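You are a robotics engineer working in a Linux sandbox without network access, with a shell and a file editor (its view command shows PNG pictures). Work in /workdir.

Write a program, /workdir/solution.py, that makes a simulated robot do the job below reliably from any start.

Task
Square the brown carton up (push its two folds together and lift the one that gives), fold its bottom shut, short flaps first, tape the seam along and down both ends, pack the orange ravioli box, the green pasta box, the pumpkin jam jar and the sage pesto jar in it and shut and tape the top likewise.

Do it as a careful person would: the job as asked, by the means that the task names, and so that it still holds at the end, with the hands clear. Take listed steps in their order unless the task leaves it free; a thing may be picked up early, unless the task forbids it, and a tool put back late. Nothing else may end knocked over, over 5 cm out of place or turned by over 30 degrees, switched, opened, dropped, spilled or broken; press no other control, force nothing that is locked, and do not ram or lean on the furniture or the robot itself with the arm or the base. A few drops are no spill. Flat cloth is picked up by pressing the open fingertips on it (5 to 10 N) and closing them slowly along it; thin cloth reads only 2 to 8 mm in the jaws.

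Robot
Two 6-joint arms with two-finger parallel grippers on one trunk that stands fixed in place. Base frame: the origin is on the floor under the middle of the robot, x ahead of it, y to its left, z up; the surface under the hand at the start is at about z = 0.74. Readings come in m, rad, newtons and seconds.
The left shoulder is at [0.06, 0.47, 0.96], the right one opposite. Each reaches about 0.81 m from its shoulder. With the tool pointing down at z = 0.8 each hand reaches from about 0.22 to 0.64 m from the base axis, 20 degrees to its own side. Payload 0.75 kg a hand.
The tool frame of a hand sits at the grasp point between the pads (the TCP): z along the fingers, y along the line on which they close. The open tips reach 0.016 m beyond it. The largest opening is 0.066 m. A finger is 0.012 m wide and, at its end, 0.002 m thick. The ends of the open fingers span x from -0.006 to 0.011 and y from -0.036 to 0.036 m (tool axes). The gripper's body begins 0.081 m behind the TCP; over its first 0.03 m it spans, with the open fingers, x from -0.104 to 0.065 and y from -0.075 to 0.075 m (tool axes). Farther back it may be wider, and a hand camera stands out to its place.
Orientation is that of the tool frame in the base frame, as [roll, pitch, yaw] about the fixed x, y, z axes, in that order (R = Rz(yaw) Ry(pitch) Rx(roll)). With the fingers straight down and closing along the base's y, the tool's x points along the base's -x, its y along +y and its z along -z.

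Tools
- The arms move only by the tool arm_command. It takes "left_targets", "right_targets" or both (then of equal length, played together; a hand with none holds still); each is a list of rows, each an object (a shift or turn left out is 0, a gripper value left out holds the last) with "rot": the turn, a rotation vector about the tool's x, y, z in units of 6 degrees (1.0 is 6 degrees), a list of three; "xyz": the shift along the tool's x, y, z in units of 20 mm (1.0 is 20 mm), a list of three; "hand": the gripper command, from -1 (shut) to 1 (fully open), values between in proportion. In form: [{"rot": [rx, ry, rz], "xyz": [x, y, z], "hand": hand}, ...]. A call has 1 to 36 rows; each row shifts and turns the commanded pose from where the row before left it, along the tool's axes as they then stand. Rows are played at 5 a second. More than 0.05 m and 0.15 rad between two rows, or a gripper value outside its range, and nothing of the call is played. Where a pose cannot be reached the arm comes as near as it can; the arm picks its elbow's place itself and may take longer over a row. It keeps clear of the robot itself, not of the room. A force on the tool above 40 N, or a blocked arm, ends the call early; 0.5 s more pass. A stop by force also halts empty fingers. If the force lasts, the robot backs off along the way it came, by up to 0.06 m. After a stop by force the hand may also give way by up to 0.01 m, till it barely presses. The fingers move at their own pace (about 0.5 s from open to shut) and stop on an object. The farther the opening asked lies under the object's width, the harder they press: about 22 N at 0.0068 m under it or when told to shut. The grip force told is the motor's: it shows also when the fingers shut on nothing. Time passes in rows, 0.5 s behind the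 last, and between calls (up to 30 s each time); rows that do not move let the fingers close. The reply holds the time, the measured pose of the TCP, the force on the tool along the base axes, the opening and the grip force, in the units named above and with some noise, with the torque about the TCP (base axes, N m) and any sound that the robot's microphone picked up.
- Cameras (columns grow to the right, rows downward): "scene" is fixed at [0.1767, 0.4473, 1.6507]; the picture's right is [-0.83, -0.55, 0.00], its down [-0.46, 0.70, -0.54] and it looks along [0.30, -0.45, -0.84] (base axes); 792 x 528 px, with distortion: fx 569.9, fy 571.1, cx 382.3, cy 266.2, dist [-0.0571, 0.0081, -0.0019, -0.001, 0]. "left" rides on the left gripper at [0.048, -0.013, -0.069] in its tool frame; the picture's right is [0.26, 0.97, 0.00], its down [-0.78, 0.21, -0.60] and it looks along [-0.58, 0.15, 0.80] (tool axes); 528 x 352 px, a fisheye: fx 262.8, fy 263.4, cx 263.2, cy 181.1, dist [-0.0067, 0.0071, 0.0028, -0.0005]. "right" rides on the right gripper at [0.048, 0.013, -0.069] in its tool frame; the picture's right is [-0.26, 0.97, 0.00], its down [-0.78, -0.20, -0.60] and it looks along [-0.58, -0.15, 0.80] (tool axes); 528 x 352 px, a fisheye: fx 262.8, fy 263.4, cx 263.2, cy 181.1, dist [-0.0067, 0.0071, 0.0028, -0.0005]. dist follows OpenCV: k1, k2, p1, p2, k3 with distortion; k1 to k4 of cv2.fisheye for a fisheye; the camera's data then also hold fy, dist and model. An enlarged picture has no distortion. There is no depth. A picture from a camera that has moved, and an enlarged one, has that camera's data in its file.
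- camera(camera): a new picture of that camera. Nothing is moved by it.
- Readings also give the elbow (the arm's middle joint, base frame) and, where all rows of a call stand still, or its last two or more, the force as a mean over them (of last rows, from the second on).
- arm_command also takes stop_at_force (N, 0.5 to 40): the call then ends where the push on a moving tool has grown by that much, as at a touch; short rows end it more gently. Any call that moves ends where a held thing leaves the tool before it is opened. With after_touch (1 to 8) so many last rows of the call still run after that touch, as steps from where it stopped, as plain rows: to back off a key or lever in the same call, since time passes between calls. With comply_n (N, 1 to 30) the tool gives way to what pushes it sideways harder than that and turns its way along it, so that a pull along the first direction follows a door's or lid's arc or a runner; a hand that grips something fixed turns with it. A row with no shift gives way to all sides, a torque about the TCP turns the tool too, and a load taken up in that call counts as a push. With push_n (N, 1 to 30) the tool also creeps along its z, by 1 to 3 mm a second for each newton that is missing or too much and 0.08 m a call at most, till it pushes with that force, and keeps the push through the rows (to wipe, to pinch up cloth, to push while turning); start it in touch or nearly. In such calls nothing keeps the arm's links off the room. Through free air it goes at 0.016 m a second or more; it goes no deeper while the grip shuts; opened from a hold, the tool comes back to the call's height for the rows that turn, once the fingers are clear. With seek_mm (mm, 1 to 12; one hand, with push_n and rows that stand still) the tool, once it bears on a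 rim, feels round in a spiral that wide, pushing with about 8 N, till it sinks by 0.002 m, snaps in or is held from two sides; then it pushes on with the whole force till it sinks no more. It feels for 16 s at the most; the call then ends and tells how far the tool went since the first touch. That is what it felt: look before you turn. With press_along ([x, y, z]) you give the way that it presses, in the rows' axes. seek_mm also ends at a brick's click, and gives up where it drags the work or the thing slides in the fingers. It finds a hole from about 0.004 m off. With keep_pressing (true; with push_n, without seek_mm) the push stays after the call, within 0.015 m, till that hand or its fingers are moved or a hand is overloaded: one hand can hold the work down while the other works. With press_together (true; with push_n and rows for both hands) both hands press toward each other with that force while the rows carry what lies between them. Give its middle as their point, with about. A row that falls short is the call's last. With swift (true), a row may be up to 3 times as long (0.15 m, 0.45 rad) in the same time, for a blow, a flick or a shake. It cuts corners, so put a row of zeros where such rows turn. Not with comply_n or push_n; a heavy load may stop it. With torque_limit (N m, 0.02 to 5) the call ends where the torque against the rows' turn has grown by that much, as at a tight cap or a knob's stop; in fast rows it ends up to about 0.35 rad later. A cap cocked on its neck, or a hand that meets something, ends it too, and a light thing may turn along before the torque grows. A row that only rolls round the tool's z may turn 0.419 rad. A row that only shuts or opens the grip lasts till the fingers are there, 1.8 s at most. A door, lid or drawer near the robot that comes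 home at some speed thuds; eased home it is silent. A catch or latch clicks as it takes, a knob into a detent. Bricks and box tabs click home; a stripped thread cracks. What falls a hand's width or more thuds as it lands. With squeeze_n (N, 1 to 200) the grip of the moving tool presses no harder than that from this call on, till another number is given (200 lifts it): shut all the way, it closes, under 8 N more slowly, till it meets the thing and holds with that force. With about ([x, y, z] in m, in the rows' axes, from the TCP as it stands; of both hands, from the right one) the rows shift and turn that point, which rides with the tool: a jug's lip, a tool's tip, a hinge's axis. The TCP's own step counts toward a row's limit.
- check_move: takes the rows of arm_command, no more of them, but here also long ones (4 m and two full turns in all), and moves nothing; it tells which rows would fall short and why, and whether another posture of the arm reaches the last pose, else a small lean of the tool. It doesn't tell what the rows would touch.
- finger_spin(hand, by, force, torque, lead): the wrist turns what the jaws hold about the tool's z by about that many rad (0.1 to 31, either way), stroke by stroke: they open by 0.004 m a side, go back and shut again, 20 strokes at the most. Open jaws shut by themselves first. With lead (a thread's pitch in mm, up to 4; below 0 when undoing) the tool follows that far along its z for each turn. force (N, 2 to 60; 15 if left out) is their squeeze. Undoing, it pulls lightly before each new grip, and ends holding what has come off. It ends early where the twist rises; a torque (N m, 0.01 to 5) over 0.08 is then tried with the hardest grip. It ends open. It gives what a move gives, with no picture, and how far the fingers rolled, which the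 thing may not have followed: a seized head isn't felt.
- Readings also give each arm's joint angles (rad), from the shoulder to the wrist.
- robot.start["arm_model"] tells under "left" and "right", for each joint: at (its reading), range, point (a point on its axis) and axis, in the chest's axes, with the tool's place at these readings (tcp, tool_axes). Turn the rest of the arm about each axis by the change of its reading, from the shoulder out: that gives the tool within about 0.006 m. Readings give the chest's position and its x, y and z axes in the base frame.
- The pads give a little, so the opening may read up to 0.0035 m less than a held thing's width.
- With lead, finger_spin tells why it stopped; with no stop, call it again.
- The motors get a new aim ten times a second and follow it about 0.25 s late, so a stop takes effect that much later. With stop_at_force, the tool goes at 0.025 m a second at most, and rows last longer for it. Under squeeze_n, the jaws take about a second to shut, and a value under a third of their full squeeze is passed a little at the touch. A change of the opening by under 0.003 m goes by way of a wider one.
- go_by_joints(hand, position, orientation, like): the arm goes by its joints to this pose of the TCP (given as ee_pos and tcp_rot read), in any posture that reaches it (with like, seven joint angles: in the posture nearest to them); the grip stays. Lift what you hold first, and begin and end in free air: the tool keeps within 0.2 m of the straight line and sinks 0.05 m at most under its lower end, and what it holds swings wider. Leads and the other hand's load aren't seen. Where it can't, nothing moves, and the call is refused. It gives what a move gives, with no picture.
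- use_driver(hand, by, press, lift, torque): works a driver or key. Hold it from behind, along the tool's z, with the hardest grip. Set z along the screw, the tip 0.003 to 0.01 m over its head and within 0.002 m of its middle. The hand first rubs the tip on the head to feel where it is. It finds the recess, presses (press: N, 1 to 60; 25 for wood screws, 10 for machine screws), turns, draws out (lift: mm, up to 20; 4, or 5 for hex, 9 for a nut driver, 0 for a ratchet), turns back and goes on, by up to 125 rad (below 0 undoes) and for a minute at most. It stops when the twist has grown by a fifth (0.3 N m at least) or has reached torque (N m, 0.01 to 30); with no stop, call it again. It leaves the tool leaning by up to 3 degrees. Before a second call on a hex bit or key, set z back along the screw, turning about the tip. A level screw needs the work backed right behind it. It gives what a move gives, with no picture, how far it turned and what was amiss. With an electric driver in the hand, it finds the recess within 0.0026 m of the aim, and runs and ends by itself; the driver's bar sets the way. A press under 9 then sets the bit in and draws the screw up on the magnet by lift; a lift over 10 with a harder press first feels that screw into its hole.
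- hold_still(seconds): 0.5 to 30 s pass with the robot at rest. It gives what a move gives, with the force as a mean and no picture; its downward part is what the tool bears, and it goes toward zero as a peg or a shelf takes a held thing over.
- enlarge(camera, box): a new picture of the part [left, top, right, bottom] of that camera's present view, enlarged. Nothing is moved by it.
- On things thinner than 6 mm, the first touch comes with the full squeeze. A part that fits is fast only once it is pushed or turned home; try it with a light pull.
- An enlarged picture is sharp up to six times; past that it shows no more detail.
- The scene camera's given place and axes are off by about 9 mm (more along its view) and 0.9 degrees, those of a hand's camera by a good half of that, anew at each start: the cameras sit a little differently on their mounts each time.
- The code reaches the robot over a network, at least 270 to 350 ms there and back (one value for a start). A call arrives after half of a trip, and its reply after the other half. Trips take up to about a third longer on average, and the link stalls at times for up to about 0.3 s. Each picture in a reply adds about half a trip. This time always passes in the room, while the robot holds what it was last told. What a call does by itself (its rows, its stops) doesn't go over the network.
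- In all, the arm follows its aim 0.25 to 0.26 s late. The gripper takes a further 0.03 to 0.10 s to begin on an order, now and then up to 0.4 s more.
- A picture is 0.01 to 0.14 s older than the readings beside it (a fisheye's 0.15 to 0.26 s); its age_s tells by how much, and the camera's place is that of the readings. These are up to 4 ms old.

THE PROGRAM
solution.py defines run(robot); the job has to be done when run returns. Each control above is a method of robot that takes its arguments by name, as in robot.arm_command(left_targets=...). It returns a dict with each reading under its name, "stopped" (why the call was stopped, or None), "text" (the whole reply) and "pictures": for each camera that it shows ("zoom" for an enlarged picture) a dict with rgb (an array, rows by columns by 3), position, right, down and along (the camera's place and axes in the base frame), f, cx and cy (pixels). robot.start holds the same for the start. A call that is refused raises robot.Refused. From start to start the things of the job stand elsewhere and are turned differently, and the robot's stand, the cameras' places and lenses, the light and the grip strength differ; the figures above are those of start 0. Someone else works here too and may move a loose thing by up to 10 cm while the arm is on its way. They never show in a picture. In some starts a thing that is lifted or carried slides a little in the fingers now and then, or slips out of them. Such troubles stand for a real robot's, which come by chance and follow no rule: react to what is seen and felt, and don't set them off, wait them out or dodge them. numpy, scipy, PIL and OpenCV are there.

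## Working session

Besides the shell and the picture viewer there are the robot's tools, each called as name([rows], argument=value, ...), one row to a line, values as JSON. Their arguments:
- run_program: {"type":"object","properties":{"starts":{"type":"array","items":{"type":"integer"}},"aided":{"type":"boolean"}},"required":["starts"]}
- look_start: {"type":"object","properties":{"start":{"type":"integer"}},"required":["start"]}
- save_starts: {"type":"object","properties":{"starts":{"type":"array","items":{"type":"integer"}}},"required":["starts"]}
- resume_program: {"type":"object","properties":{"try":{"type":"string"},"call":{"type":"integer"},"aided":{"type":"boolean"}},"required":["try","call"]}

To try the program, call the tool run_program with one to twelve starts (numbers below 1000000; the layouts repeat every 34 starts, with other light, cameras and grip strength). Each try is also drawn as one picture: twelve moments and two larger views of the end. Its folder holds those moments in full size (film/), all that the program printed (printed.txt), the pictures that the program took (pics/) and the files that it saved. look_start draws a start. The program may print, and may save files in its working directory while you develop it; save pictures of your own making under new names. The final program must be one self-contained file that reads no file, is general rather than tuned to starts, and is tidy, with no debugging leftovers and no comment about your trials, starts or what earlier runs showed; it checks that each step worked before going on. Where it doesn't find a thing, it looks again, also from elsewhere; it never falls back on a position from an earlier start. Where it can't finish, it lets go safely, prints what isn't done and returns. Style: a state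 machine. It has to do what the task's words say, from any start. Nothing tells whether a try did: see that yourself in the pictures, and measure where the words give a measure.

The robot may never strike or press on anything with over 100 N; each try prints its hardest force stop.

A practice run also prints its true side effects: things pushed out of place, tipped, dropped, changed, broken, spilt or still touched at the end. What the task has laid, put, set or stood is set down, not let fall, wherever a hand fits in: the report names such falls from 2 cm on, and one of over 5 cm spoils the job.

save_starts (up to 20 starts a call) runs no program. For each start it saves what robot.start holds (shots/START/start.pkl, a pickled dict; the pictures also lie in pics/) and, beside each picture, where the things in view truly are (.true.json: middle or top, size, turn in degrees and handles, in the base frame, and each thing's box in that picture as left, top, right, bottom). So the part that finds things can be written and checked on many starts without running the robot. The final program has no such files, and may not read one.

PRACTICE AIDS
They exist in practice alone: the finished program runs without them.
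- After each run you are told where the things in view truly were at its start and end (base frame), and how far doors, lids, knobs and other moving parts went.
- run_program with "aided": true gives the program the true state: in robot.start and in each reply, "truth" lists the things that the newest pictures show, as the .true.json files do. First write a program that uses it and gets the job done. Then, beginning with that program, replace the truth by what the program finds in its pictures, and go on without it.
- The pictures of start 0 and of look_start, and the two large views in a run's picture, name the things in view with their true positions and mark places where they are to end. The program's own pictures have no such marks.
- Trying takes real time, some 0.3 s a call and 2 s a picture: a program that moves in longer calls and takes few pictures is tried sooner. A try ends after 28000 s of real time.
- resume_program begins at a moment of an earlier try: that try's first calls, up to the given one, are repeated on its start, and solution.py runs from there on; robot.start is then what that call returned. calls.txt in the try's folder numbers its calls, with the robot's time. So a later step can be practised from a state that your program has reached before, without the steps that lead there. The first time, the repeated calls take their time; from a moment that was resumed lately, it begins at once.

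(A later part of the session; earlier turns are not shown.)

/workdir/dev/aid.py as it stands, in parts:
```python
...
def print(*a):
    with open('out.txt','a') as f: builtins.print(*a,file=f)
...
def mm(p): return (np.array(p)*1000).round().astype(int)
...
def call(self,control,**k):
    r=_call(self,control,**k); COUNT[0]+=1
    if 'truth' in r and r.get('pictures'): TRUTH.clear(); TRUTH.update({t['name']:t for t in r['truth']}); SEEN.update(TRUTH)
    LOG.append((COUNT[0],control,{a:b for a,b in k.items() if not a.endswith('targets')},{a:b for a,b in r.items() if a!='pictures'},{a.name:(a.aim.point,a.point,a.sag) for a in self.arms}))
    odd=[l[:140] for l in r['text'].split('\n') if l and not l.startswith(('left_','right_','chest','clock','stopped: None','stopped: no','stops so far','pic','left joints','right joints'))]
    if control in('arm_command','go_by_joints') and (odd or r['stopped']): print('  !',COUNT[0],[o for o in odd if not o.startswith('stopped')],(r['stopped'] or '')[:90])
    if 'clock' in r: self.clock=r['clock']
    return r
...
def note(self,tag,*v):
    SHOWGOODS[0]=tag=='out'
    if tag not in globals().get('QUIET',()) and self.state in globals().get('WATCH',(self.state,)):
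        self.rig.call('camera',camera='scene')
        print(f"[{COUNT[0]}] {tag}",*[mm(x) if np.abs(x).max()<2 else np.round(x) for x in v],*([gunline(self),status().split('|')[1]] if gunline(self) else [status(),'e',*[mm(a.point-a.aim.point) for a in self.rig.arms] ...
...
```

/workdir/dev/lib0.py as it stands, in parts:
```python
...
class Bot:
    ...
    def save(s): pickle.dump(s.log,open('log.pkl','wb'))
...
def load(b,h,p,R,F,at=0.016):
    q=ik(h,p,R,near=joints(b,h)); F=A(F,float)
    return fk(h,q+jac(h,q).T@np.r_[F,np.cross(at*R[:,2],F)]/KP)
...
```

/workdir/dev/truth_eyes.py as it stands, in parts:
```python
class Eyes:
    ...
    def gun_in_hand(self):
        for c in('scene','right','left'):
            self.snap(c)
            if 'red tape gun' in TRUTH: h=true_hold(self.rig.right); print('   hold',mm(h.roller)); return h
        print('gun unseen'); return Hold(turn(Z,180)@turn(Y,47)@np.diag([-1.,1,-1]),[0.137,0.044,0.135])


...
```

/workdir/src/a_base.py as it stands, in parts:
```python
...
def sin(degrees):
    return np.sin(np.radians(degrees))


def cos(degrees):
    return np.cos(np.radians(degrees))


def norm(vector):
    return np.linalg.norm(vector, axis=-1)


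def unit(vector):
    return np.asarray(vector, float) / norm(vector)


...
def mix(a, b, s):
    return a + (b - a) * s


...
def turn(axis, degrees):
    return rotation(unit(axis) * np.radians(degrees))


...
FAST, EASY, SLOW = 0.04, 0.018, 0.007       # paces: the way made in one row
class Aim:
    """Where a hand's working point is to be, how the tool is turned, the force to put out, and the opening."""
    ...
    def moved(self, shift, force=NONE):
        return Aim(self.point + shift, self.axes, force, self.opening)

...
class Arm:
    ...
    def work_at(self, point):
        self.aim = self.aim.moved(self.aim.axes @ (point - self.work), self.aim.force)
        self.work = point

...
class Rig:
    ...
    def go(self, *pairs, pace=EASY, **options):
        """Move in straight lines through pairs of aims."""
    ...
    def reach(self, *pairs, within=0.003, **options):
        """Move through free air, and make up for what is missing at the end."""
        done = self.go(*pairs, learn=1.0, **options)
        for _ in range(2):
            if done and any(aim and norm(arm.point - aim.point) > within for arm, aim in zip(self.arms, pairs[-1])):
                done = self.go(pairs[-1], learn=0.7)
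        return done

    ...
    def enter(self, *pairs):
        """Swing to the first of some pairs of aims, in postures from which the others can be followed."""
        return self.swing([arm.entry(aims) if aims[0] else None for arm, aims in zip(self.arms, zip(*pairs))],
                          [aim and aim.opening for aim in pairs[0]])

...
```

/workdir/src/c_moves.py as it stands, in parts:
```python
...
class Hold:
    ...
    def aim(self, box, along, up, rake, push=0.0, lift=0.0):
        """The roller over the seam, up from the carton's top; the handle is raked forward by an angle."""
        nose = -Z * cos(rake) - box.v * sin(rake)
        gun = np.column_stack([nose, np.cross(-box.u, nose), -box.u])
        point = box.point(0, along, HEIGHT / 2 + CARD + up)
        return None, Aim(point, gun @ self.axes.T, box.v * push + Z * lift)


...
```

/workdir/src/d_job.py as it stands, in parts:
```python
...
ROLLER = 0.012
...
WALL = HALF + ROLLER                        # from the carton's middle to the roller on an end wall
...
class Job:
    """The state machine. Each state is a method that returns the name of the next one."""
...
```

View /workdir/tmp/a.png

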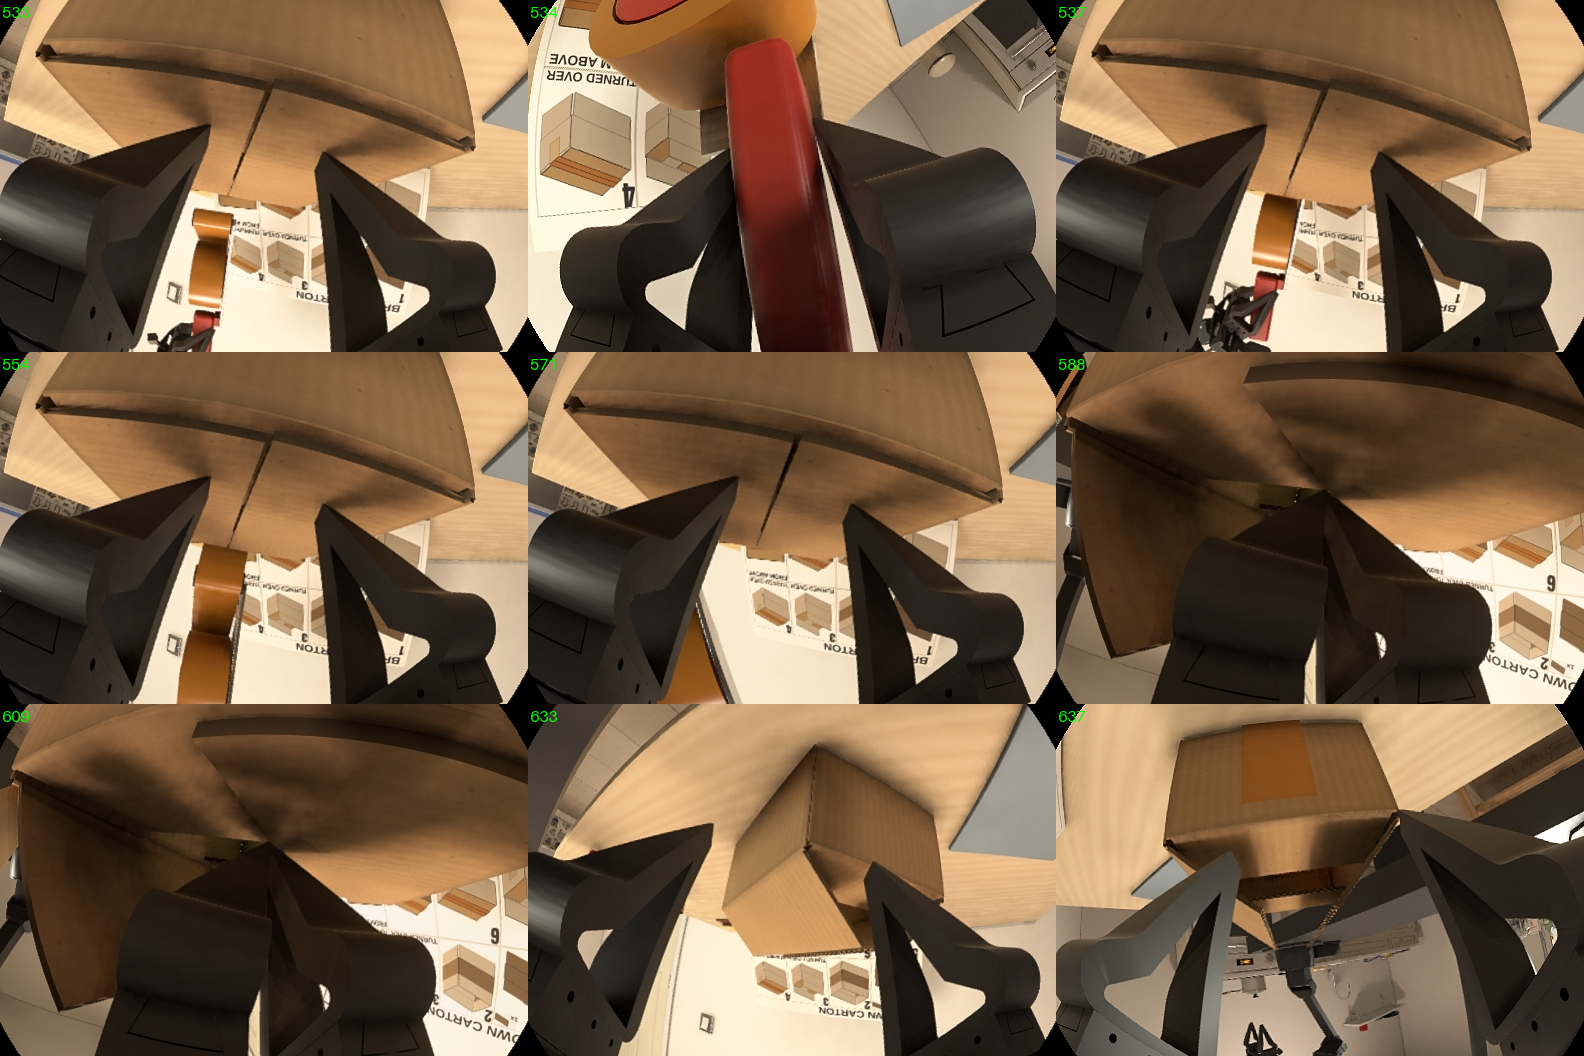

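```bash
cd /workdir && ls runs/009*/pics runs/010*/pics runs/011*/pics runs/012*/pics runs/013*/pics runs/033*/pics runs/034*/pics runs/035*/pics 2>/dev/null | grep -v json | grep -i -E "zoom|runs" | tr '\n' ' '; ls tmp
```

```text
runs/009_start11/pics: 015_zoom.png 019_zoom.png 027_zoom.png 032_zoom.png runs/010_start11/pics: 029_zoom.png 034_zoom.png 037_zoom.png runs/011_start11/pics: 031_zoom.png 036_zoom.png 038_zoom.png runs/012_start11/pics: 033_zoom.png 037_zoom.png 040_zoom.png runs/013_start11/pics: 031_zoom.png 035_zoom.png 038_zoom.png runs/033_start14/pics: 178_zoom.png 180_zoom.png 182_zoom.png 184_zoom.png runs/034_start14/pics: 184_zoom.png runs/035_start14/pics: 185_zoom.png 209_zoom.png a.png
log.pkl
mont0.png
mont1.png
mont2.png
out.txt
resume
t.py
t2.py
```

```bash
cd /workdir && python3 - <<'E'
from PIL import Image,ImageDraw
import glob
fs=['runs/009_start11/pics/015_zoom.png','runs/009_start11/pics/019_zoom.png','runs/009_start11/pics/027_zoom.png','runs/011_start11/pics/036_zoom.png','runs/033_start14/pics/180_zoom.png','runs/035_start14/pics/185_zoom.png']
W=Image.new('RGB',(1590,900))
for j,f in enumerate(fs):
    im=Image.open(f).convert('RGB'); im.thumbnail((530,450)); W.paste(im,((j%3)*530,(j//3)*450))
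W.save('tmp/a.png')
E
```

```text
(no output)
```

View /workdir/tmp/a.png

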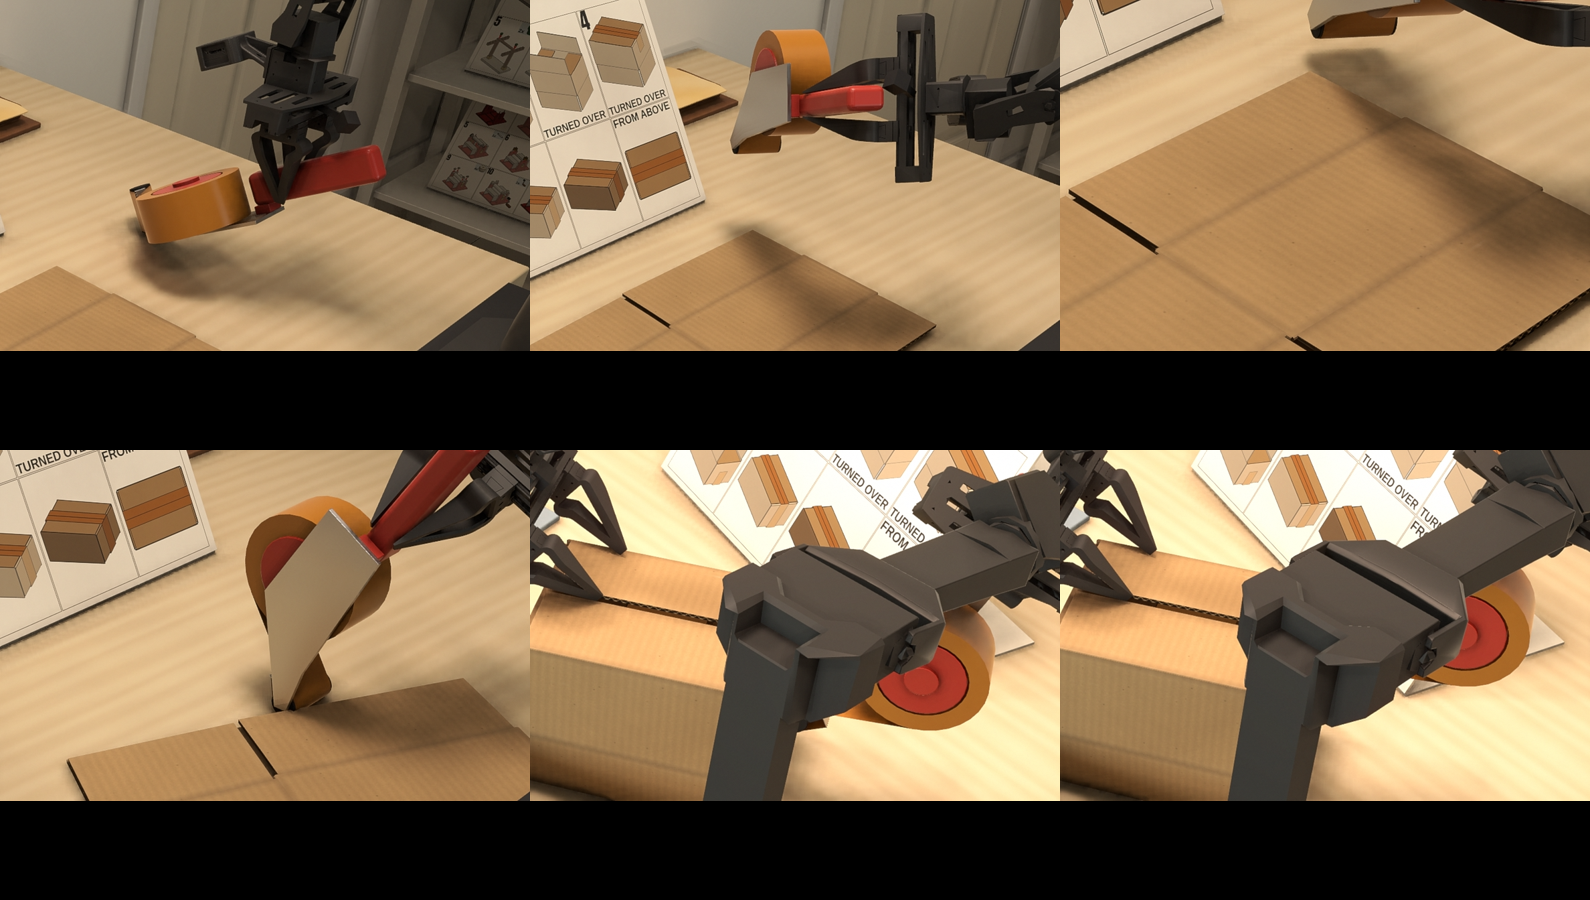

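```bash
cd /workdir && python3 - <<'E'
import pickle,glob,numpy as np
L=pickle.load(open('runs/049_start30/log.pkl','rb'))['log']
for n,c,k,rep,a in L:
    if n in(542,556,570,584) :
        for t in rep['truth']:
            if 'gun' in t['name'] or t['name'] in('brown carton','brown carton front top flap'): print(n,t)
E
```

```text
542 {'name': 'brown carton', 'centre': [0.437, -0.068, 0.792], 'size': [0.22, 0.101, 0.004], 'yaw': -42.0, 'tilt': 90, 'foot_top_z': [0.742, 0.843]}
542 {'name': 'brown carton front top flap', 'centre': [0.411, -0.096, 0.843], 'handles': [[0.391, -0.118, 0.844]], 'moves': 'turns', 'axis': [0.74, -0.67, 0.0], 'pivot': [0.437, -0.067, 0.843], 'now': 89.5, 'shut_open': [90.0, 0.0]}
542 {'name': 'red tape gun', 'centre': [0.543, -0.27, 0.907], 'size': [0.307, 0.125, 0.058], 'yaw': 142.0, 'tilt': 89, 'foot_top_z': [0.742, 1.072], 'handles': [[0.55, -0.275, 1.001]]}
556 {'name': 'brown carton', 'centre': [0.437, -0.067, 0.792], 'size': [0.22, 0.101, 0.004], 'yaw': -42.0, 'tilt': 90, 'foot_top_z': [0.742, 0.843]}
556 {'name': 'brown carton front top flap', 'centre': [0.411, -0.096, 0.843], 'handles': [[0.391, -0.118, 0.843]], 'moves': 'turns', 'axis': [0.74, -0.67, 0.0], 'pivot': [0.437, -0.067, 0.843], 'now': 90.1, 'shut_open': [90.0, 0.0]}
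556 {'name': 'red tape gun', 'centre': [0.424, -0.168, 1.007], 'size': [0.307, 0.125, 0.058], 'yaw': -44.0, 'tilt': 90, 'foot_top_z': [0.841, 1.172], 'handles': [[0.391, -0.136, 1.09]]}
570 {'name': 'brown carton', 'centre': [0.436, -0.066, 0.792], 'size': [0.22, 0.101, 0.004], 'yaw': -43.0, 'tilt': 90, 'foot_top_z': [0.742, 0.843]}
570 {'name': 'brown carton front top flap', 'centre': [0.41, -0.094, 0.843], 'handles': [[0.39, -0.116, 0.843]], 'moves': 'turns', 'axis': [0.74, -0.68, 0.0], 'pivot': [0.436, -0.066, 0.843], 'now': 90.0, 'shut_open': [90.0, 0.0]}
570 {'name': 'red tape gun', 'centre': [0.286, -0.044, 0.998], 'size': [0.307, 0.125, 0.058], 'yaw': -39.0, 'tilt': 93, 'foot_top_z': [0.839, 1.157], 'handles': [[0.23, 0.003, 1.058]]}
584 {'name': 'brown carton', 'centre': [0.436, -0.066, 0.792], 'size': [0.22, 0.101, 0.004], 'yaw': -43.0, 'tilt': 90, 'foot_top_z': [0.742, 0.843]}
584 {'name': 'brown carton front top flap', 'centre': [0.41, -0.094, 0.843], 'handles': [[0.39, -0.116, 0.843]], 'moves': 'turns', 'axis': [0.74, -0.68, 0.0], 'pivot': [0.436, -0.066, 0.843], 'now': 90.1, 'shut_open': [90.0, 0.0]}
584 {'name': 'red tape gun', 'centre': [0.212, 0.017, 0.925], 'size': [0.307, 0.125, 0.058], 'yaw': -42.0, 'tilt': 92, 'foot_top_z': [0.793, 1.057], 'handles': [[0.145, 0.077, 0.957]]}
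```

```bash
cd /workdir && cat > dev/gunpose.py <<'E'
import pickle,glob,sys,numpy as np
from scipy.optimize import least_squares
from scipy.spatial.transform import Rotation as Ro
def pose(g):
    c=np.array(g['centre']);h=np.array(g['handles'][0]); d=(c-h)/np.linalg.norm(c-h); D=np.array([0.0893,0.0167,0]); D/=np.linalg.norm(D)
    best=None
    for R0 in Ro.random(12,random_state=1):
        def f(w):
            R=(Ro.from_rotvec(w)*R0).as_matrix(); x=R[:,0]; hx=np.hypot(x[0],x[1]); y=np.radians(g['yaw'])
            return np.r_[(R@D-d)/0.006,(x[:2]-hx*np.array([np.cos(y),np.sin(y)]))/(0.006*max(hx,0.1)),(R[2,2]-np.cos(np.radians(g['tilt'])))/0.006]
        s=least_squares(f,np.zeros(3)); R=(Ro.from_rotvec(s.x)*R0).as_matrix()
        if R[:2,2]@[0.7,0.7]<0 and (best is None or s.cost<best[0]): best=(s.cost,R)
    return c,best[1],best[0]
for r in sys.argv[1:]:
    L=pickle.load(open(glob.glob(f'runs/{r}*')[0]+'/log.pkl','rb'))['log']; print('---',r); heard=''; W={}
    for n,c,k,rep,a in L:
        heard+=''.join(l[6:] for l in rep['text'].split('\n') if 'heard' in l)
        if c!='camera' or k['camera']!='scene': continue
        T={t['name']:t for t in rep['truth']}; W.update(T); g=T.get('red tape gun')
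        if not g or abs(g['tilt']-90)>20: continue
        P=lambda k:np.array(W['brown carton'+k]['centre'])
        mid=(P('')+P(' back wall'))/2; u=P('')-P(' back wall'); u[2]=0; u/=np.linalg.norm(u); u*=np.sign(u[0]); A=np.column_stack([u,np.cross([0,0,1],u),[0,0,1]])
        c0,R,cost=pose(g); p=(c0+R@[0.1415,-0.0505,0]-mid)@A-[0,0,0.054]; ax=-R[:,2]@A; x=R[:,0]@A
        fl=[W[k]['now'] for k in W if ('front' in k or 'back' in k) and 'flap' in k and abs(W[k]['now']-90)<20 and W[k]['centre'][2]>mid[2]]
        print(n,f"{heard:10s} roller",(p*1000).round().astype(int),f"rake {np.degrees(np.arctan2(-x[1],-x[2])):.0f}  +u end: fwd {np.degrees(np.arcsin(ax[1])):.1f} up {np.degrees(np.arcsin(ax[2])):.1f}",fl,f'{cost:.0f}'); heard=''
E
python3 dev/gunpose.py 042 043 045 049 050 | cut -c1-110
```

```text
--- 042
146            roller [ -14 -184   14] rake -15  +u end: fwd 4.6 up -2.3 [90.3, 89.9] 1
151            roller [ -10 -125  -62] rake -18  +u end: fwd 3.6 up -0.1 [90.3, 89.9] 0
153  rip, rip  roller [-11 -83  10] rake -7  +u end: fwd 2.8 up -0.7 [90.3, 90.1] 1
156  snap      roller [-11 -12  11] rake -1  +u end: fwd 7.9 up -0.3 [90.1, 90.2] 0
162  rip, snap, rip roller [ -9 129   1] rake 36  +u end: fwd 5.9 up 2.1 [90.1, 90.2] 0
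164            roller [-10 145 -23] rake 47  +u end: fwd 6.3 up 1.9 [90.0, 90.3] 1
166            roller [-17 126 -76] rake 44  +u end: fwd 1.0 up 1.9 [90.0, 90.3] 0
168            roller [-24 139 -73] rake 32  +u end: fwd -0.8 up 1.0 [90.0, 90.3] 0
170            roller [-23 149 -60] rake 20  +u end: fwd -0.6 up -0.2 [90.0, 90.3] 1
172            roller [-16 153 -46] rake 7  +u end: fwd -3.4 up -0.1 [90.0, 90.3] 0
174            roller [ -4 184 -45] rake 9  +u end: fwd -0.9 up 2.1 [90.0, 90.3] 0
--- 043
146            roller [ -14 -184   14] rake -15  +u end: fwd 4.6 up -2.3 [90.3, 89.9] 1
152            roller [  -9 -126  -63] rake -17  +u end: fwd 3.0 up -0.3 [90.3, 89.9] 1
154  rip       roller [ -10 -125  -38] rake -17  +u end: fwd 1.1 up -1.1 [90.3, 89.9] 0
156            roller [  -6 -126  -18] rake -12  +u end: fwd 2.9 up 0.2 [90.3, 89.9] 0
158            roller [ -1 -99  16] rake -14  +u end: fwd 1.8 up 0.9 [90.3, 89.9] 0
160            roller [   2 -124   40] rake -1  +u end: fwd 2.9 up 2.0 [90.3, 89.9] 0
162            roller [  6 -88  36] rake 15  +u end: fwd 1.2 up 3.3 [90.3, 89.9] 1
164  rip       roller [ -8 -88  11] rake 17  +u end: fwd 0.4 up 0.9 [90.3, 90.0] 0
166            roller [-12 -68  11] rake 17  +u end: fwd 0.1 up 0.9 [90.3, 90.0] 0
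168  rip       roller [ -9 -50  11] rake 17  +u end: fwd 1.1 up 1.0 [90.3, 90.0] 0
170  rip       roller [ -8 -27  11] rake 17  +u end: fwd 0.1 up 0.9 [90.3, 90.0] 0
173  rip       roller [ -9 -38  11] rake 18  +u end: fwd 3.1 up -0.2 [90.3, 90.0] 1
178  rip       roller [-4 12 11] rake 21  +u end: fwd 1.2 up 2.1 [90.2, 90.1] 0
180  rip       roller [-3 54 11] rake 31  +u end: fwd 1.7 up 2.9 [90.2, 90.1] 0
182  rip       roller [-2 88 11] rake 45  +u end: fwd 3.7 up 2.9 [90.2, 90.2] 0
184  rip       roller [ -4 117   8] rake 54  +u end: fwd 4.1 up 3.0 [90.2, 90.2] 0
186            roller [ -7 135  13] rake 63  +u end: fwd 3.8 up 1.9 [90.2, 90.2] 1
188            roller [ -5 132 -21] rake 68  +u end: fwd 3.3 up 2.1 [90.2, 90.3] 1
190  rip       roller [-16 125 -43] rake 64  +u end: fwd 0.0 up 1.0 [90.2, 90.3] 0
192            roller [-16 124 -51] rake 64  +u end: fwd -0.6 up 2.0 [90.2, 90.3] 0
194            roller [-16 125 -68] rake 64  +u end: fwd -0.4 up 2.0 [90.2, 90.3] 0
196            roller [-14 126 -88] rake 63  +u end: fwd 0.1 up 2.1 [90.2, 90.3] 1
198            roller [-18 125 -87] rake 53  +u end: fwd -0.4 up 1.0 [90.2, 90.3] 0
200            roller [-19 126 -78] rake 44  +u end: fwd -0.4 up -0.0 [90.2, 90.3] 0
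202            roller [-21 134 -71] rake 36  +u end: fwd -0.0 up -0.1 [90.2, 90.3] 1
204            roller [-20 137 -86] rake 39  +u end: fwd -0.6 up 0.0 [90.2, 90.3] 0
206            roller [-15 181 -95] rake 36  +u end: fwd -1.5 up 0.9 [90.2, 90.3] 0
--- 045
146            roller [ -10 -187   14] rake -15  +u end: fwd 4.0 up -2.2 [90.3, 89.9] 0
150            roller [  -9 -126  -64] rake -17  +u end: fwd 1.6 up -1.0 [90.3, 89.9] 0
152  rip       roller [  -5 -126  -39] rake -16  +u end: fwd 3.5 up -0.1 [90.3, 89.9] 0
154            roller [   1 -126  -19] rake -12  +u end: fwd 1.9 up -0.2 [90.3, 89.9] 0
156  rip       roller [  10 -119   32] rake -1  +u end: fwd -0.3 up 2.1 [90.3, 89.9] 0
158            roller [  -1 -100   30] rake 17  +u end: fwd 2.8 up 1.9 [90.3, 89.9] 0
160            roller [ -12 -100   11] rake 18  +u end: fwd 0.2 up 0.8 [90.3, 90.0] 1
162  rip       roller [-10 -79  11] rake 18  +u end: fwd 1.5 up -0.0 [90.3, 90.2] 0
164  rip       roller [ -6 -59  11] rake 19  +u end: fwd 1.5 up -0.0 [90.3, 90.2] 0
166  rip       roller [ -7 -32  11] rake 18  +u end: fwd 1.8 up 0.2 [90.3, 90.2] 0
173  rip       roller [-3 -7 10] rake 24  +u end: fwd 1.7 up 0.9 [90.3, 90.2] 0
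175  rip       roller [-2 19 10] rake 30  +u end: fwd 1.4 up 1.9 [90.3, 90.2] 0
177  rip       roller [-4 43 11] rake 36  +u end: fwd 2.4 up 2.1 [90.3, 90.2] 1
179  rip       roller [-4 65 10] rake 43  +u end: fwd 2.6 up 2.0 [90.3, 90.3] 0
181  rip       roller [-7 91 11] rake 49  +u end: fwd 3.2 up 1.9 [90.3, 90.3] 1
183  rip       roller [-12 120   4] rake 54  +u end: fwd 2.9 up 2.1 [90.3, 90.3] 1
185            roller [-14 132  15] rake 63  +u end: fwd 2.6 up 2.0 [90.3, 90.3] 0
187            roller [-15 130  -6] rake 70  +u end: fwd 2.1 up 1.0 [90.3, 90.3] 0
189            roller [-20 126 -27] rake 65  +u end: fwd -0.1 up 1.0 [90.3, 90.3] 0
191            roller [-17 127 -35] rake 64  +u end: fwd -0.5 up 2.0 [90.3, 90.3] 0
193            roller [-16 127 -54] rake 64  +u end: fwd -0.7 up 2.1 [90.3, 90.3] 1
195            roller [-12 165 -53] rake 52  +u end: fwd 0.8 up 1.0 [90.3, 90.3] 0
197            roller [-19 210   7] rake 35  +u end: fwd 2.6 up 2.0 [90.2, 90.3] 0
199            roller [-20 182  53] rake 23  +u end: fwd 1.3 up 0.1 [90.2, 90.3] 0
--- 049
538            roller [ -12 -176   23] rake -15  +u end: fwd 1.5 up -1.9 [89.5, 90.3] 0
542  rip       roller [  -8 -126  -61] rake -16  +u end: fwd 0.5 up -0.8 [89.5, 90.3] 1
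544  snap, rip roller [ -11 -125  -38] rake -16  +u end: fwd 2.0 up -0.9 [89.5, 90.3] 0
546  rip       roller [  -5 -124  -17] rake -11  +u end: fwd 1.7 up -0.9 [89.5, 90.3] 0
548            roller [   5 -122   33] rake -0  +u end: fwd 0.2 up 1.0 [89.6, 90.3] 0
550            roller [   2 -102   34] rake 17  +u end: fwd -2.0 up 2.1 [89.6, 90.3] 0
552            roller [-17 -99  11] rake 18  +u end: fwd -1.5 up -0.1 [90.1, 90.3] 0
554            roller [-11 -78  11] rake 19  +u end: fwd -2.5 up -0.1 [90.3, 90.3] 0
556            roller [ -8 -53  11] rake 18  +u end: fwd -3.0 up 0.0 [90.1, 90.3] 0
558            roller [ -7 -29  11] rake 18  +u end: fwd -3.0 up 0.0 [90.2, 90.3] 0
564  snap, rip roller [ 1 -3 11] rake 23  +u end: fwd -3.2 up 1.8 [90.0, 90.0] 2
566            roller [ 1 25 11] rake 29  +u end: fwd -2.3 up 2.1 [90.0, 90.0] 0
568            roller [ 2 50 12] rake 34  +u end: fwd -1.7 up 3.0 [90.0, 90.0] 0
570  snap      roller [ 0 75 11] rake 40  +u end: fwd -0.9 up 3.0 [90.0, 90.0] 0
572  rip       roller [ 1 96 12] rake 46  +u end: fwd -0.3 up 3.0 [90.1, 90.0] 0
574            roller [ -5 126   1] rake 50  +u end: fwd -0.8 up 3.0 [90.1, 90.0] 0
576            roller [ -4 139  19] rake 59  +u end: fwd -0.3 up 3.0 [90.1, 89.9] 0
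578            roller [ -3 136 -14] rake 64  +u end: fwd -0.6 up 2.9 [90.1, 89.9] 1
580            roller [ -5 136  -5] rake 64  +u end: fwd -1.0 up 3.0 [90.1, 89.9] 0
582            roller [-10 125 -22] rake 61  +u end: fwd -1.5 up 2.0 [90.1, 89.9] 0
584            roller [ -8 126 -36] rake 60  +u end: fwd -1.3 up 1.9 [90.1, 89.9] 1
586  rip       roller [  9 143 -19] rake 59  +u end: fwd -1.3 up 3.0 [90.1, 89.9] 0
588            roller [  2 126 -27] rake 60  +u end: fwd -2.0 up 2.1 [90.1, 89.8] 1
590            roller [  3 126 -36] rake 60  +u end: fwd -2.0 up 2.1 [90.1, 89.8] 1
592            roller [ 22 144 -18] rake 59  +u end: fwd -1.1 up 3.0 [90.2, 89.8] 0
594            roller [ 14 126 -29] rake 60  +u end: fwd -1.7 up 2.0 [90.2, 89.8] 0
596            roller [ 16 127 -39] rake 59  +u end: fwd -1.5 up 2.0 [90.2, 89.8] 0
598            roller [  5 146 -29] rake 59  +u end: fwd -1.0 up 2.1 [90.2, 89.8] 1
600            roller [ -5 126 -30] rake 58  +u end: fwd -7.1 up 6.0 [90.2, 89.7] 0
602  rip       roller [ -7 127 -43] rake 57  +u end: fwd -10.4 up 8.0 [90.2, 89.7] 0
604            roller [-10 178 -44] rake 47  +u end: fwd -9.6 up 6.9 [90.2, 89.7] 1
606  snap      roller [-10 232  13] rake 33  +u end: fwd -10.8 up 4.9 [90.2, 89.7] 0
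608            roller [ -5 218  76] rake 22  +u end: fwd -8.8 up 4.1 [90.2, 89.7] 0
610            roller [ -6 199 120] rake 11  +u end: fwd -8.4 up 2.0 [90.2, 89.6] 0
--- 050
532            roller [ -14 -178   24] rake -15  +u end: fwd 0.9 up -2.1 [90.3, 89.9] 0
539  rip       roller [  -9 -127  -45] rake -16  +u end: fwd 1.0 up -0.1 [90.3, 89.9] 0
541            roller [ -24 -129  -50] rake -12  +u end: fwd 12.2 up -0.9 [90.3, 89.9] 0
543            roller [ -25 -127  -42] rake -11  +u end: fwd 13.1 up -2.0 [90.3, 89.9] 0
545            roller [ -25 -127  -32] rake -11  +u end: fwd 14.2 up -1.9 [90.3, 89.9] 0
547            roller [ -24 -129  -24] rake -10  +u end: fwd 13.8 up -2.1 [90.3, 89.9] 0
549            roller [ -24 -129  -13] rake -10  +u end: fwd 15.4 up -1.8 [90.3, 89.9] 0
551            roller [  -2 -118   32] rake -1  +u end: fwd 1.8 up -0.5 [90.3, 89.9] 1
553            roller [  -4 -111   33] rake 18  +u end: fwd -0.8 up 0.1 [90.3, 89.9] 0
556            roller [ -31 -107   11] rake 19  +u end: fwd -2.9 up -2.2 [90.3, 89.9] 1
558            roller [ -31 -106   11] rake 18  +u end: fwd -3.6 up -5.1 [90.3, 89.9] 0
560            roller [ -31 -106   12] rake 21  +u end: fwd -2.5 up -6.8 [90.3, 89.9] 1
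562            roller [ -31 -100   11] rake 22  +u end: fwd -3.4 up -8.1 [90.3, 89.9] 1
564            roller [-35 -89  12] rake 23  +u end: fwd -3.2 up -9.9 [90.3, 89.9] 0
566            roller [-41 -80  13] rake 24  +u end: fwd -2.0 up -12.0 [90.3, 89.9] 0
568            roller [-48 -67  14] rake 24  +u end: fwd -3.7 up -14.0 [90.3, 89.9] 0
577  snap      roller [-113  -16  -10] rake 25  +u end: fwd 7.8 up -18.0 [90.4] 0
579            roller [-113   14  -14] rake 29  +u end: fwd 6.4 up -16.0 [90.4] 0
581            roller [-122   43  -17] rake 33  +u end: fwd 5.3 up -14.9 [90.4] 1
583            roller [-128   67  -24] rake 38  +u end: fwd 3.5 up -13.0 [90.4] 0
585            roller [-137   93  -31] rake 42  +u end: fwd 3.1 up -12.0 [90.4] 0
587            roller [-147  113  -37] rake 47  +u end: fwd 2.5 up -11.0 [90.4] 0
590            roller [-147  113  -17] rake 52  +u end: fwd 2.0 up -10.0 [90.4] 0
592            roller [-153  132   21] rake 60  +u end: fwd 1.9 up -8.0 [90.4] 0
594            roller [-155  128    0] rake 66  +u end: fwd 0.3 up -7.0 [90.4] 0
596            roller [-153   96   13] rake 70  +u end: fwd -2.3 up -7.0 [90.4] 0
598            roller [-150   86   17] rake 71  +u end: fwd -2.9 up -8.0 [90.4] 0
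600            roller [-144   77    9] rake 71  +u end: fwd -3.0 up -8.0 [90.4] 0
602            roller [-139   78    8] rake 70  +u end: fwd -3.0 up -7.0 [90.4] 0
604            roller [-139   79   -1] rake 70  +u end: fwd -3.0 up -7.0 [90.4] 0
606            roller [-141   80   -9] rake 70  +u end: fwd -3.2 up -7.0 [90.4] 0
608            roller [-142   78  -14] rake 70  +u end: fwd -3.0 up -7.0 [90.4] 0
611            roller [-153  147  -13] rake 56  +u end: fwd 1.9 up -10.0 [90.4] 0
613            roller [-169  189   37] rake 43  +u end: fwd 4.7 up -12.0 [90.4] 0
615            roller [-170  177   93] rake 31  +u end: fwd 8.2 up -15.0 [90.4] 0
617            roller [-164  155  136] rake 22  +u end: fwd 11.0 up -16.0 [90.4] 0
```

```bash
cd /workdir && cat > dev/x3.py <<'E'

def stroke(self, stations, normal, forces, dry=True):
    """stations: (along, up, rake); normal: outward"""
    rig, right = self.rig, self.right
    aims=[self.hold.aim(self.box,*s)[1] for s in stations]
    aims=[Aim(a.point,turn(self.box.v,-3)@a.axes) for a in aims]
    first=aims[0].moved(unit(aims[0].point-aims[1].point)*0.012)
    if dry:
        rig.reach((None,first.moved(normal*0.018)))
        self.sags=[]; self.dryF=[]
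        for a in aims:
            rig.go((None,a.moved(normal*0.018)),pace=SLOW,learn=1.0); self.sags.append(right.sag.copy()); self.dryF.append(right.force)
            print('   dry',mm((right.point-a.point-normal*0.018)@self.box.axes),np.round(right.force@self.box.axes))
    right.sag=self.sags[0].copy()
    rig.reach((None,first.moved(normal*0.018)))
    rig.go((None,first.moved(normal*0.004)),pace=SLOW,learn=0.7)
    steer=0.0; deep=0.0
    for a,s,sag,F0,f in zip(aims,stations,self.sags,self.dryF,forces):
        right.sag=sag.copy()
        rig.go((None,a.moved(self.box.u*steer-normal*deep,-normal*f)),pace=SLOW)
        steer=np.clip(steer+0.6*(a.point-right.point)@self.box.u,-0.02,0.02)
        deep=float(np.clip((a.point-right.point)@normal,-0.02,0.02))
        self.note(str([round(x*1000) if abs(x)<1 else round(x) for x in s])+f' f{f:.0f} dF{np.round((right.force-F0)@self.box.axes)}',deep)
    rig.go((None,aims[-1].moved(normal*0.02)),pace=SLOW)
def tape_start(self):
    rig, box = self.rig, self.box
    hold = self.hold = self.eyes.gun_in_hand()
    self.right.work_at(hold.roller)
    rig.enter(hold.aim(box, -WALL - 0.06, 0.02, -15))
    hold = self.hold = self.eyes.gun_in_hand()
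    self.right.work_at(hold.roller)
    self.stroke([(-WALL,up,-20) for up in (-0.04,-0.032,-0.024,-0.016,-0.008,0.0)],-box.v,[3]*6)
    rig.go(hold.aim(box,-WALL-0.01,0.03,0),hold.aim(box,-0.11,0.035,18))
    self.stroke([(a,ROLLER,20) for a in np.linspace(-0.105,-0.033,7)],Z,[1,1,2,2,3,3,4])
    rig.call('camera',camera='left')
    self.stroke([(a,ROLLER,20) for a in np.linspace(-0.105,-0.033,7)],Z,[6]*7,False)
    rig.call('camera',camera='left')
    return "hold_beside"
def tape_end(self):
    st=[(mix(-0.028, 0.104, s), ROLLER, mix(22, 56, s)) for s in np.linspace(0, 1, 9)]
    self.stroke(st,Z,[2,2,3,3,4,4,5,5,5])
    self.rig.call('camera',camera='left')
    self.rig.go(self.hold.aim(self.box,WALL+0.018,0.03,66))
    return "far"
def far(self):
    st=[(WALL, up, 70) for up in (-0.006,-0.014,-0.022,-0.03,-0.038,-0.046)]
    self.stroke(st,self.box.v,[2]*6)
    self.stroke(st,self.box.v,[5]*6,False)
    return "cut"
def cut(self):
    self.rig.go(*[self.hold.aim(self.box,*s) for s in ((WALL + 0.03, -0.02, 58), (WALL + 0.07, 0.03, 45, 2), (WALL + 0.07, 0.08, 30), (WALL + 0.05, 0.12, 20))])
    self.note('cut')
    return None
Job.stroke=stroke; Job.tape_start=tape_start; Job.tape_end=tape_end; Job.far=far; Job.cut=cut
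E
./mk -t -r 050 tape_start -w tape_start,tape_end,far,cut dev/x3.py && timeout 100 python3 dev/fake.py -r | tail -20
```

```text
resume runs/050_start30 call 529
FAKE -r done 166 s 108 calls == cut done [640] 166s  btf=90 ftf=90 ltf=90 rtf=90 | [ 387 
```

resume_program(try="050_start30", call=529, aided=true)

```text
start 30: the program ran to its end; ended at 1269 s after 162 calls; force stops 0; side effects: pc carton front top is still touched; pc gun is still touched; picture: runs/051_start30/film.png
truly, at the start (base frame, m): brown carton middle [0.455, -0.104, 0.742], turned -124.0 degrees; orange ravioli box middle [0.312, 0.244, 0.768], turned 70.0 degrees; brown carton inside top [0.418, -0.079, 0.818], turned -124.0 degrees; green pasta box middle [0.402, 0.211, 0.768], turned 70.0 degrees; pumpkin jam jar middle [0.484, 0.131, 0.772], turned 70.0 degrees; sage pesto jar middle [0.517, 0.221, 0.772], turned 70.0 degrees; gift board middle [0.411, 0.208, 0.744], turned 70.0 degrees; brown carton back bottom flap middle [0.298, -0.18, 0.751], turned to 0.0 degrees (shut 90.0, open 0.0); brown carton front bottom flap middle [0.381, -0.055, 0.742], turned to 0.0 degrees (shut 90.0, open 0.0); brown carton left bottom flap middle [0.404, -0.028, 0.748], turned to 0.0 degrees (shut 90.0, open 0.0); brown carton right bottom flap middle [0.282, -0.211, 0.744], turned to -0.0 degrees (shut 90.0, open 0.0); brown carton back wall middle [0.372, -0.229, 0.751], turned to 178.0 degrees (shut 90.0, open 0.0); brown carton left wall middle [0.474, -0.075, 0.748], turned to 2.0 degrees (shut 90.0, open 0.0); brown carton right wall middle [0.352, -0.258, 0.744], turned to 2.0 degrees (shut 90.0, open 0.0); brown carton back top flap middle [0.446, -0.278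, 0.751], turned to 0.0 degrees (shut 90.0, open 0.0); brown carton front top flap middle [0.529, -0.153, 0.742], turned to 0.0 degrees (shut 90.0, open 0.0)
truly, at the end (base frame, m): brown carton middle [0.436, -0.065, 0.792], turned -42.0 degrees; green pasta box middle [0.435, -0.172, 0.767], turned 50.0 degrees; pumpkin jam jar middle [0.405, -0.099, 0.767], turned 91.0 degrees; brown carton front top flap middle [0.41, -0.093, 0.843], turned to 90.3 degrees (shut 90.0, open 0.0); brown carton left top flap middle [0.332, -0.073, 0.839], turned to 90.0 degrees (shut 90.0, open 0.0); red tape gun middle [0.255, -0.019, 1.099], turned -47.0 degrees; brown carton back top flap middle [0.354, -0.161, 0.87], turned to 45.9 degrees (shut 90.0, open 0.0); brown carton right top flap middle [0.44, -0.173, 0.839], turned to 90.0 degrees (shut 90.0, open 0.0); brown carton left wall middle [0.303, -0.048, 0.792], turned to 88.7 degrees (shut 90.0, open 0.0); brown carton front bottom flap middle [0.41, -0.093, 0.742], turned to 90.0 degrees (shut 90.0, open 0.0); brown carton back wall middle [0.336, -0.181, 0.792], turned to 91.3 degrees (shut 90.0, open 0.0); brown carton right bottom flap middle [0.44, -0.173, 0.745], turned to 89.7 degrees (shut 90.0, open 0.0); brown carton right wall middle [0.469, -0.198, 0.792], turned to 88.7 degrees (shut 90.0, open 0.0); gift board middle [0.411, 0.208, 0.744], turned 70.0 degrees; carton leaflet middle [0.75, -0.205, 0.873], turned -96.0 degrees
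truly, parts that move: brown carton back bottom flap turns from 90 (shut) to 0 (open) degrees: 0 at the start, 0 to 0 on the way, 0 at the end; brown carton front bottom flap turns from 90 (shut) to 0 (open) degrees: 0 at the start, 0 to 90 on the way, 90 at the end; brown carton left bottom flap turns from 90 (shut) to 0 (open) degrees: 0 at the start, 0 to 89.7 on the way, 89.7 at the end; brown carton right bottom flap turns from 90 (shut) to 0 (open) degrees: -0 at the start, -0 to 89.7 on the way, 89.7 at the end; brown carton back wall turns from 90 (shut) to 0 (open) degrees: 178 at the start, 91.2 to 178 on the way, 91.3 at the end; brown carton left wall turns from 90 (shut) to 0 (open) degrees: 2 at the start, 2 to 88.8 on the way, 88.7 at the end; brown carton right wall turns from 90 (shut) to 0 (open) degrees: 2 at the start, 2 to 88.8 on the way, 88.7 at the end; brown carton back top flap turns from 90 (shut) to 0 (open) degrees: 0 at the start, -67.6 to 90.3 on the way, 45.9 at the end
```

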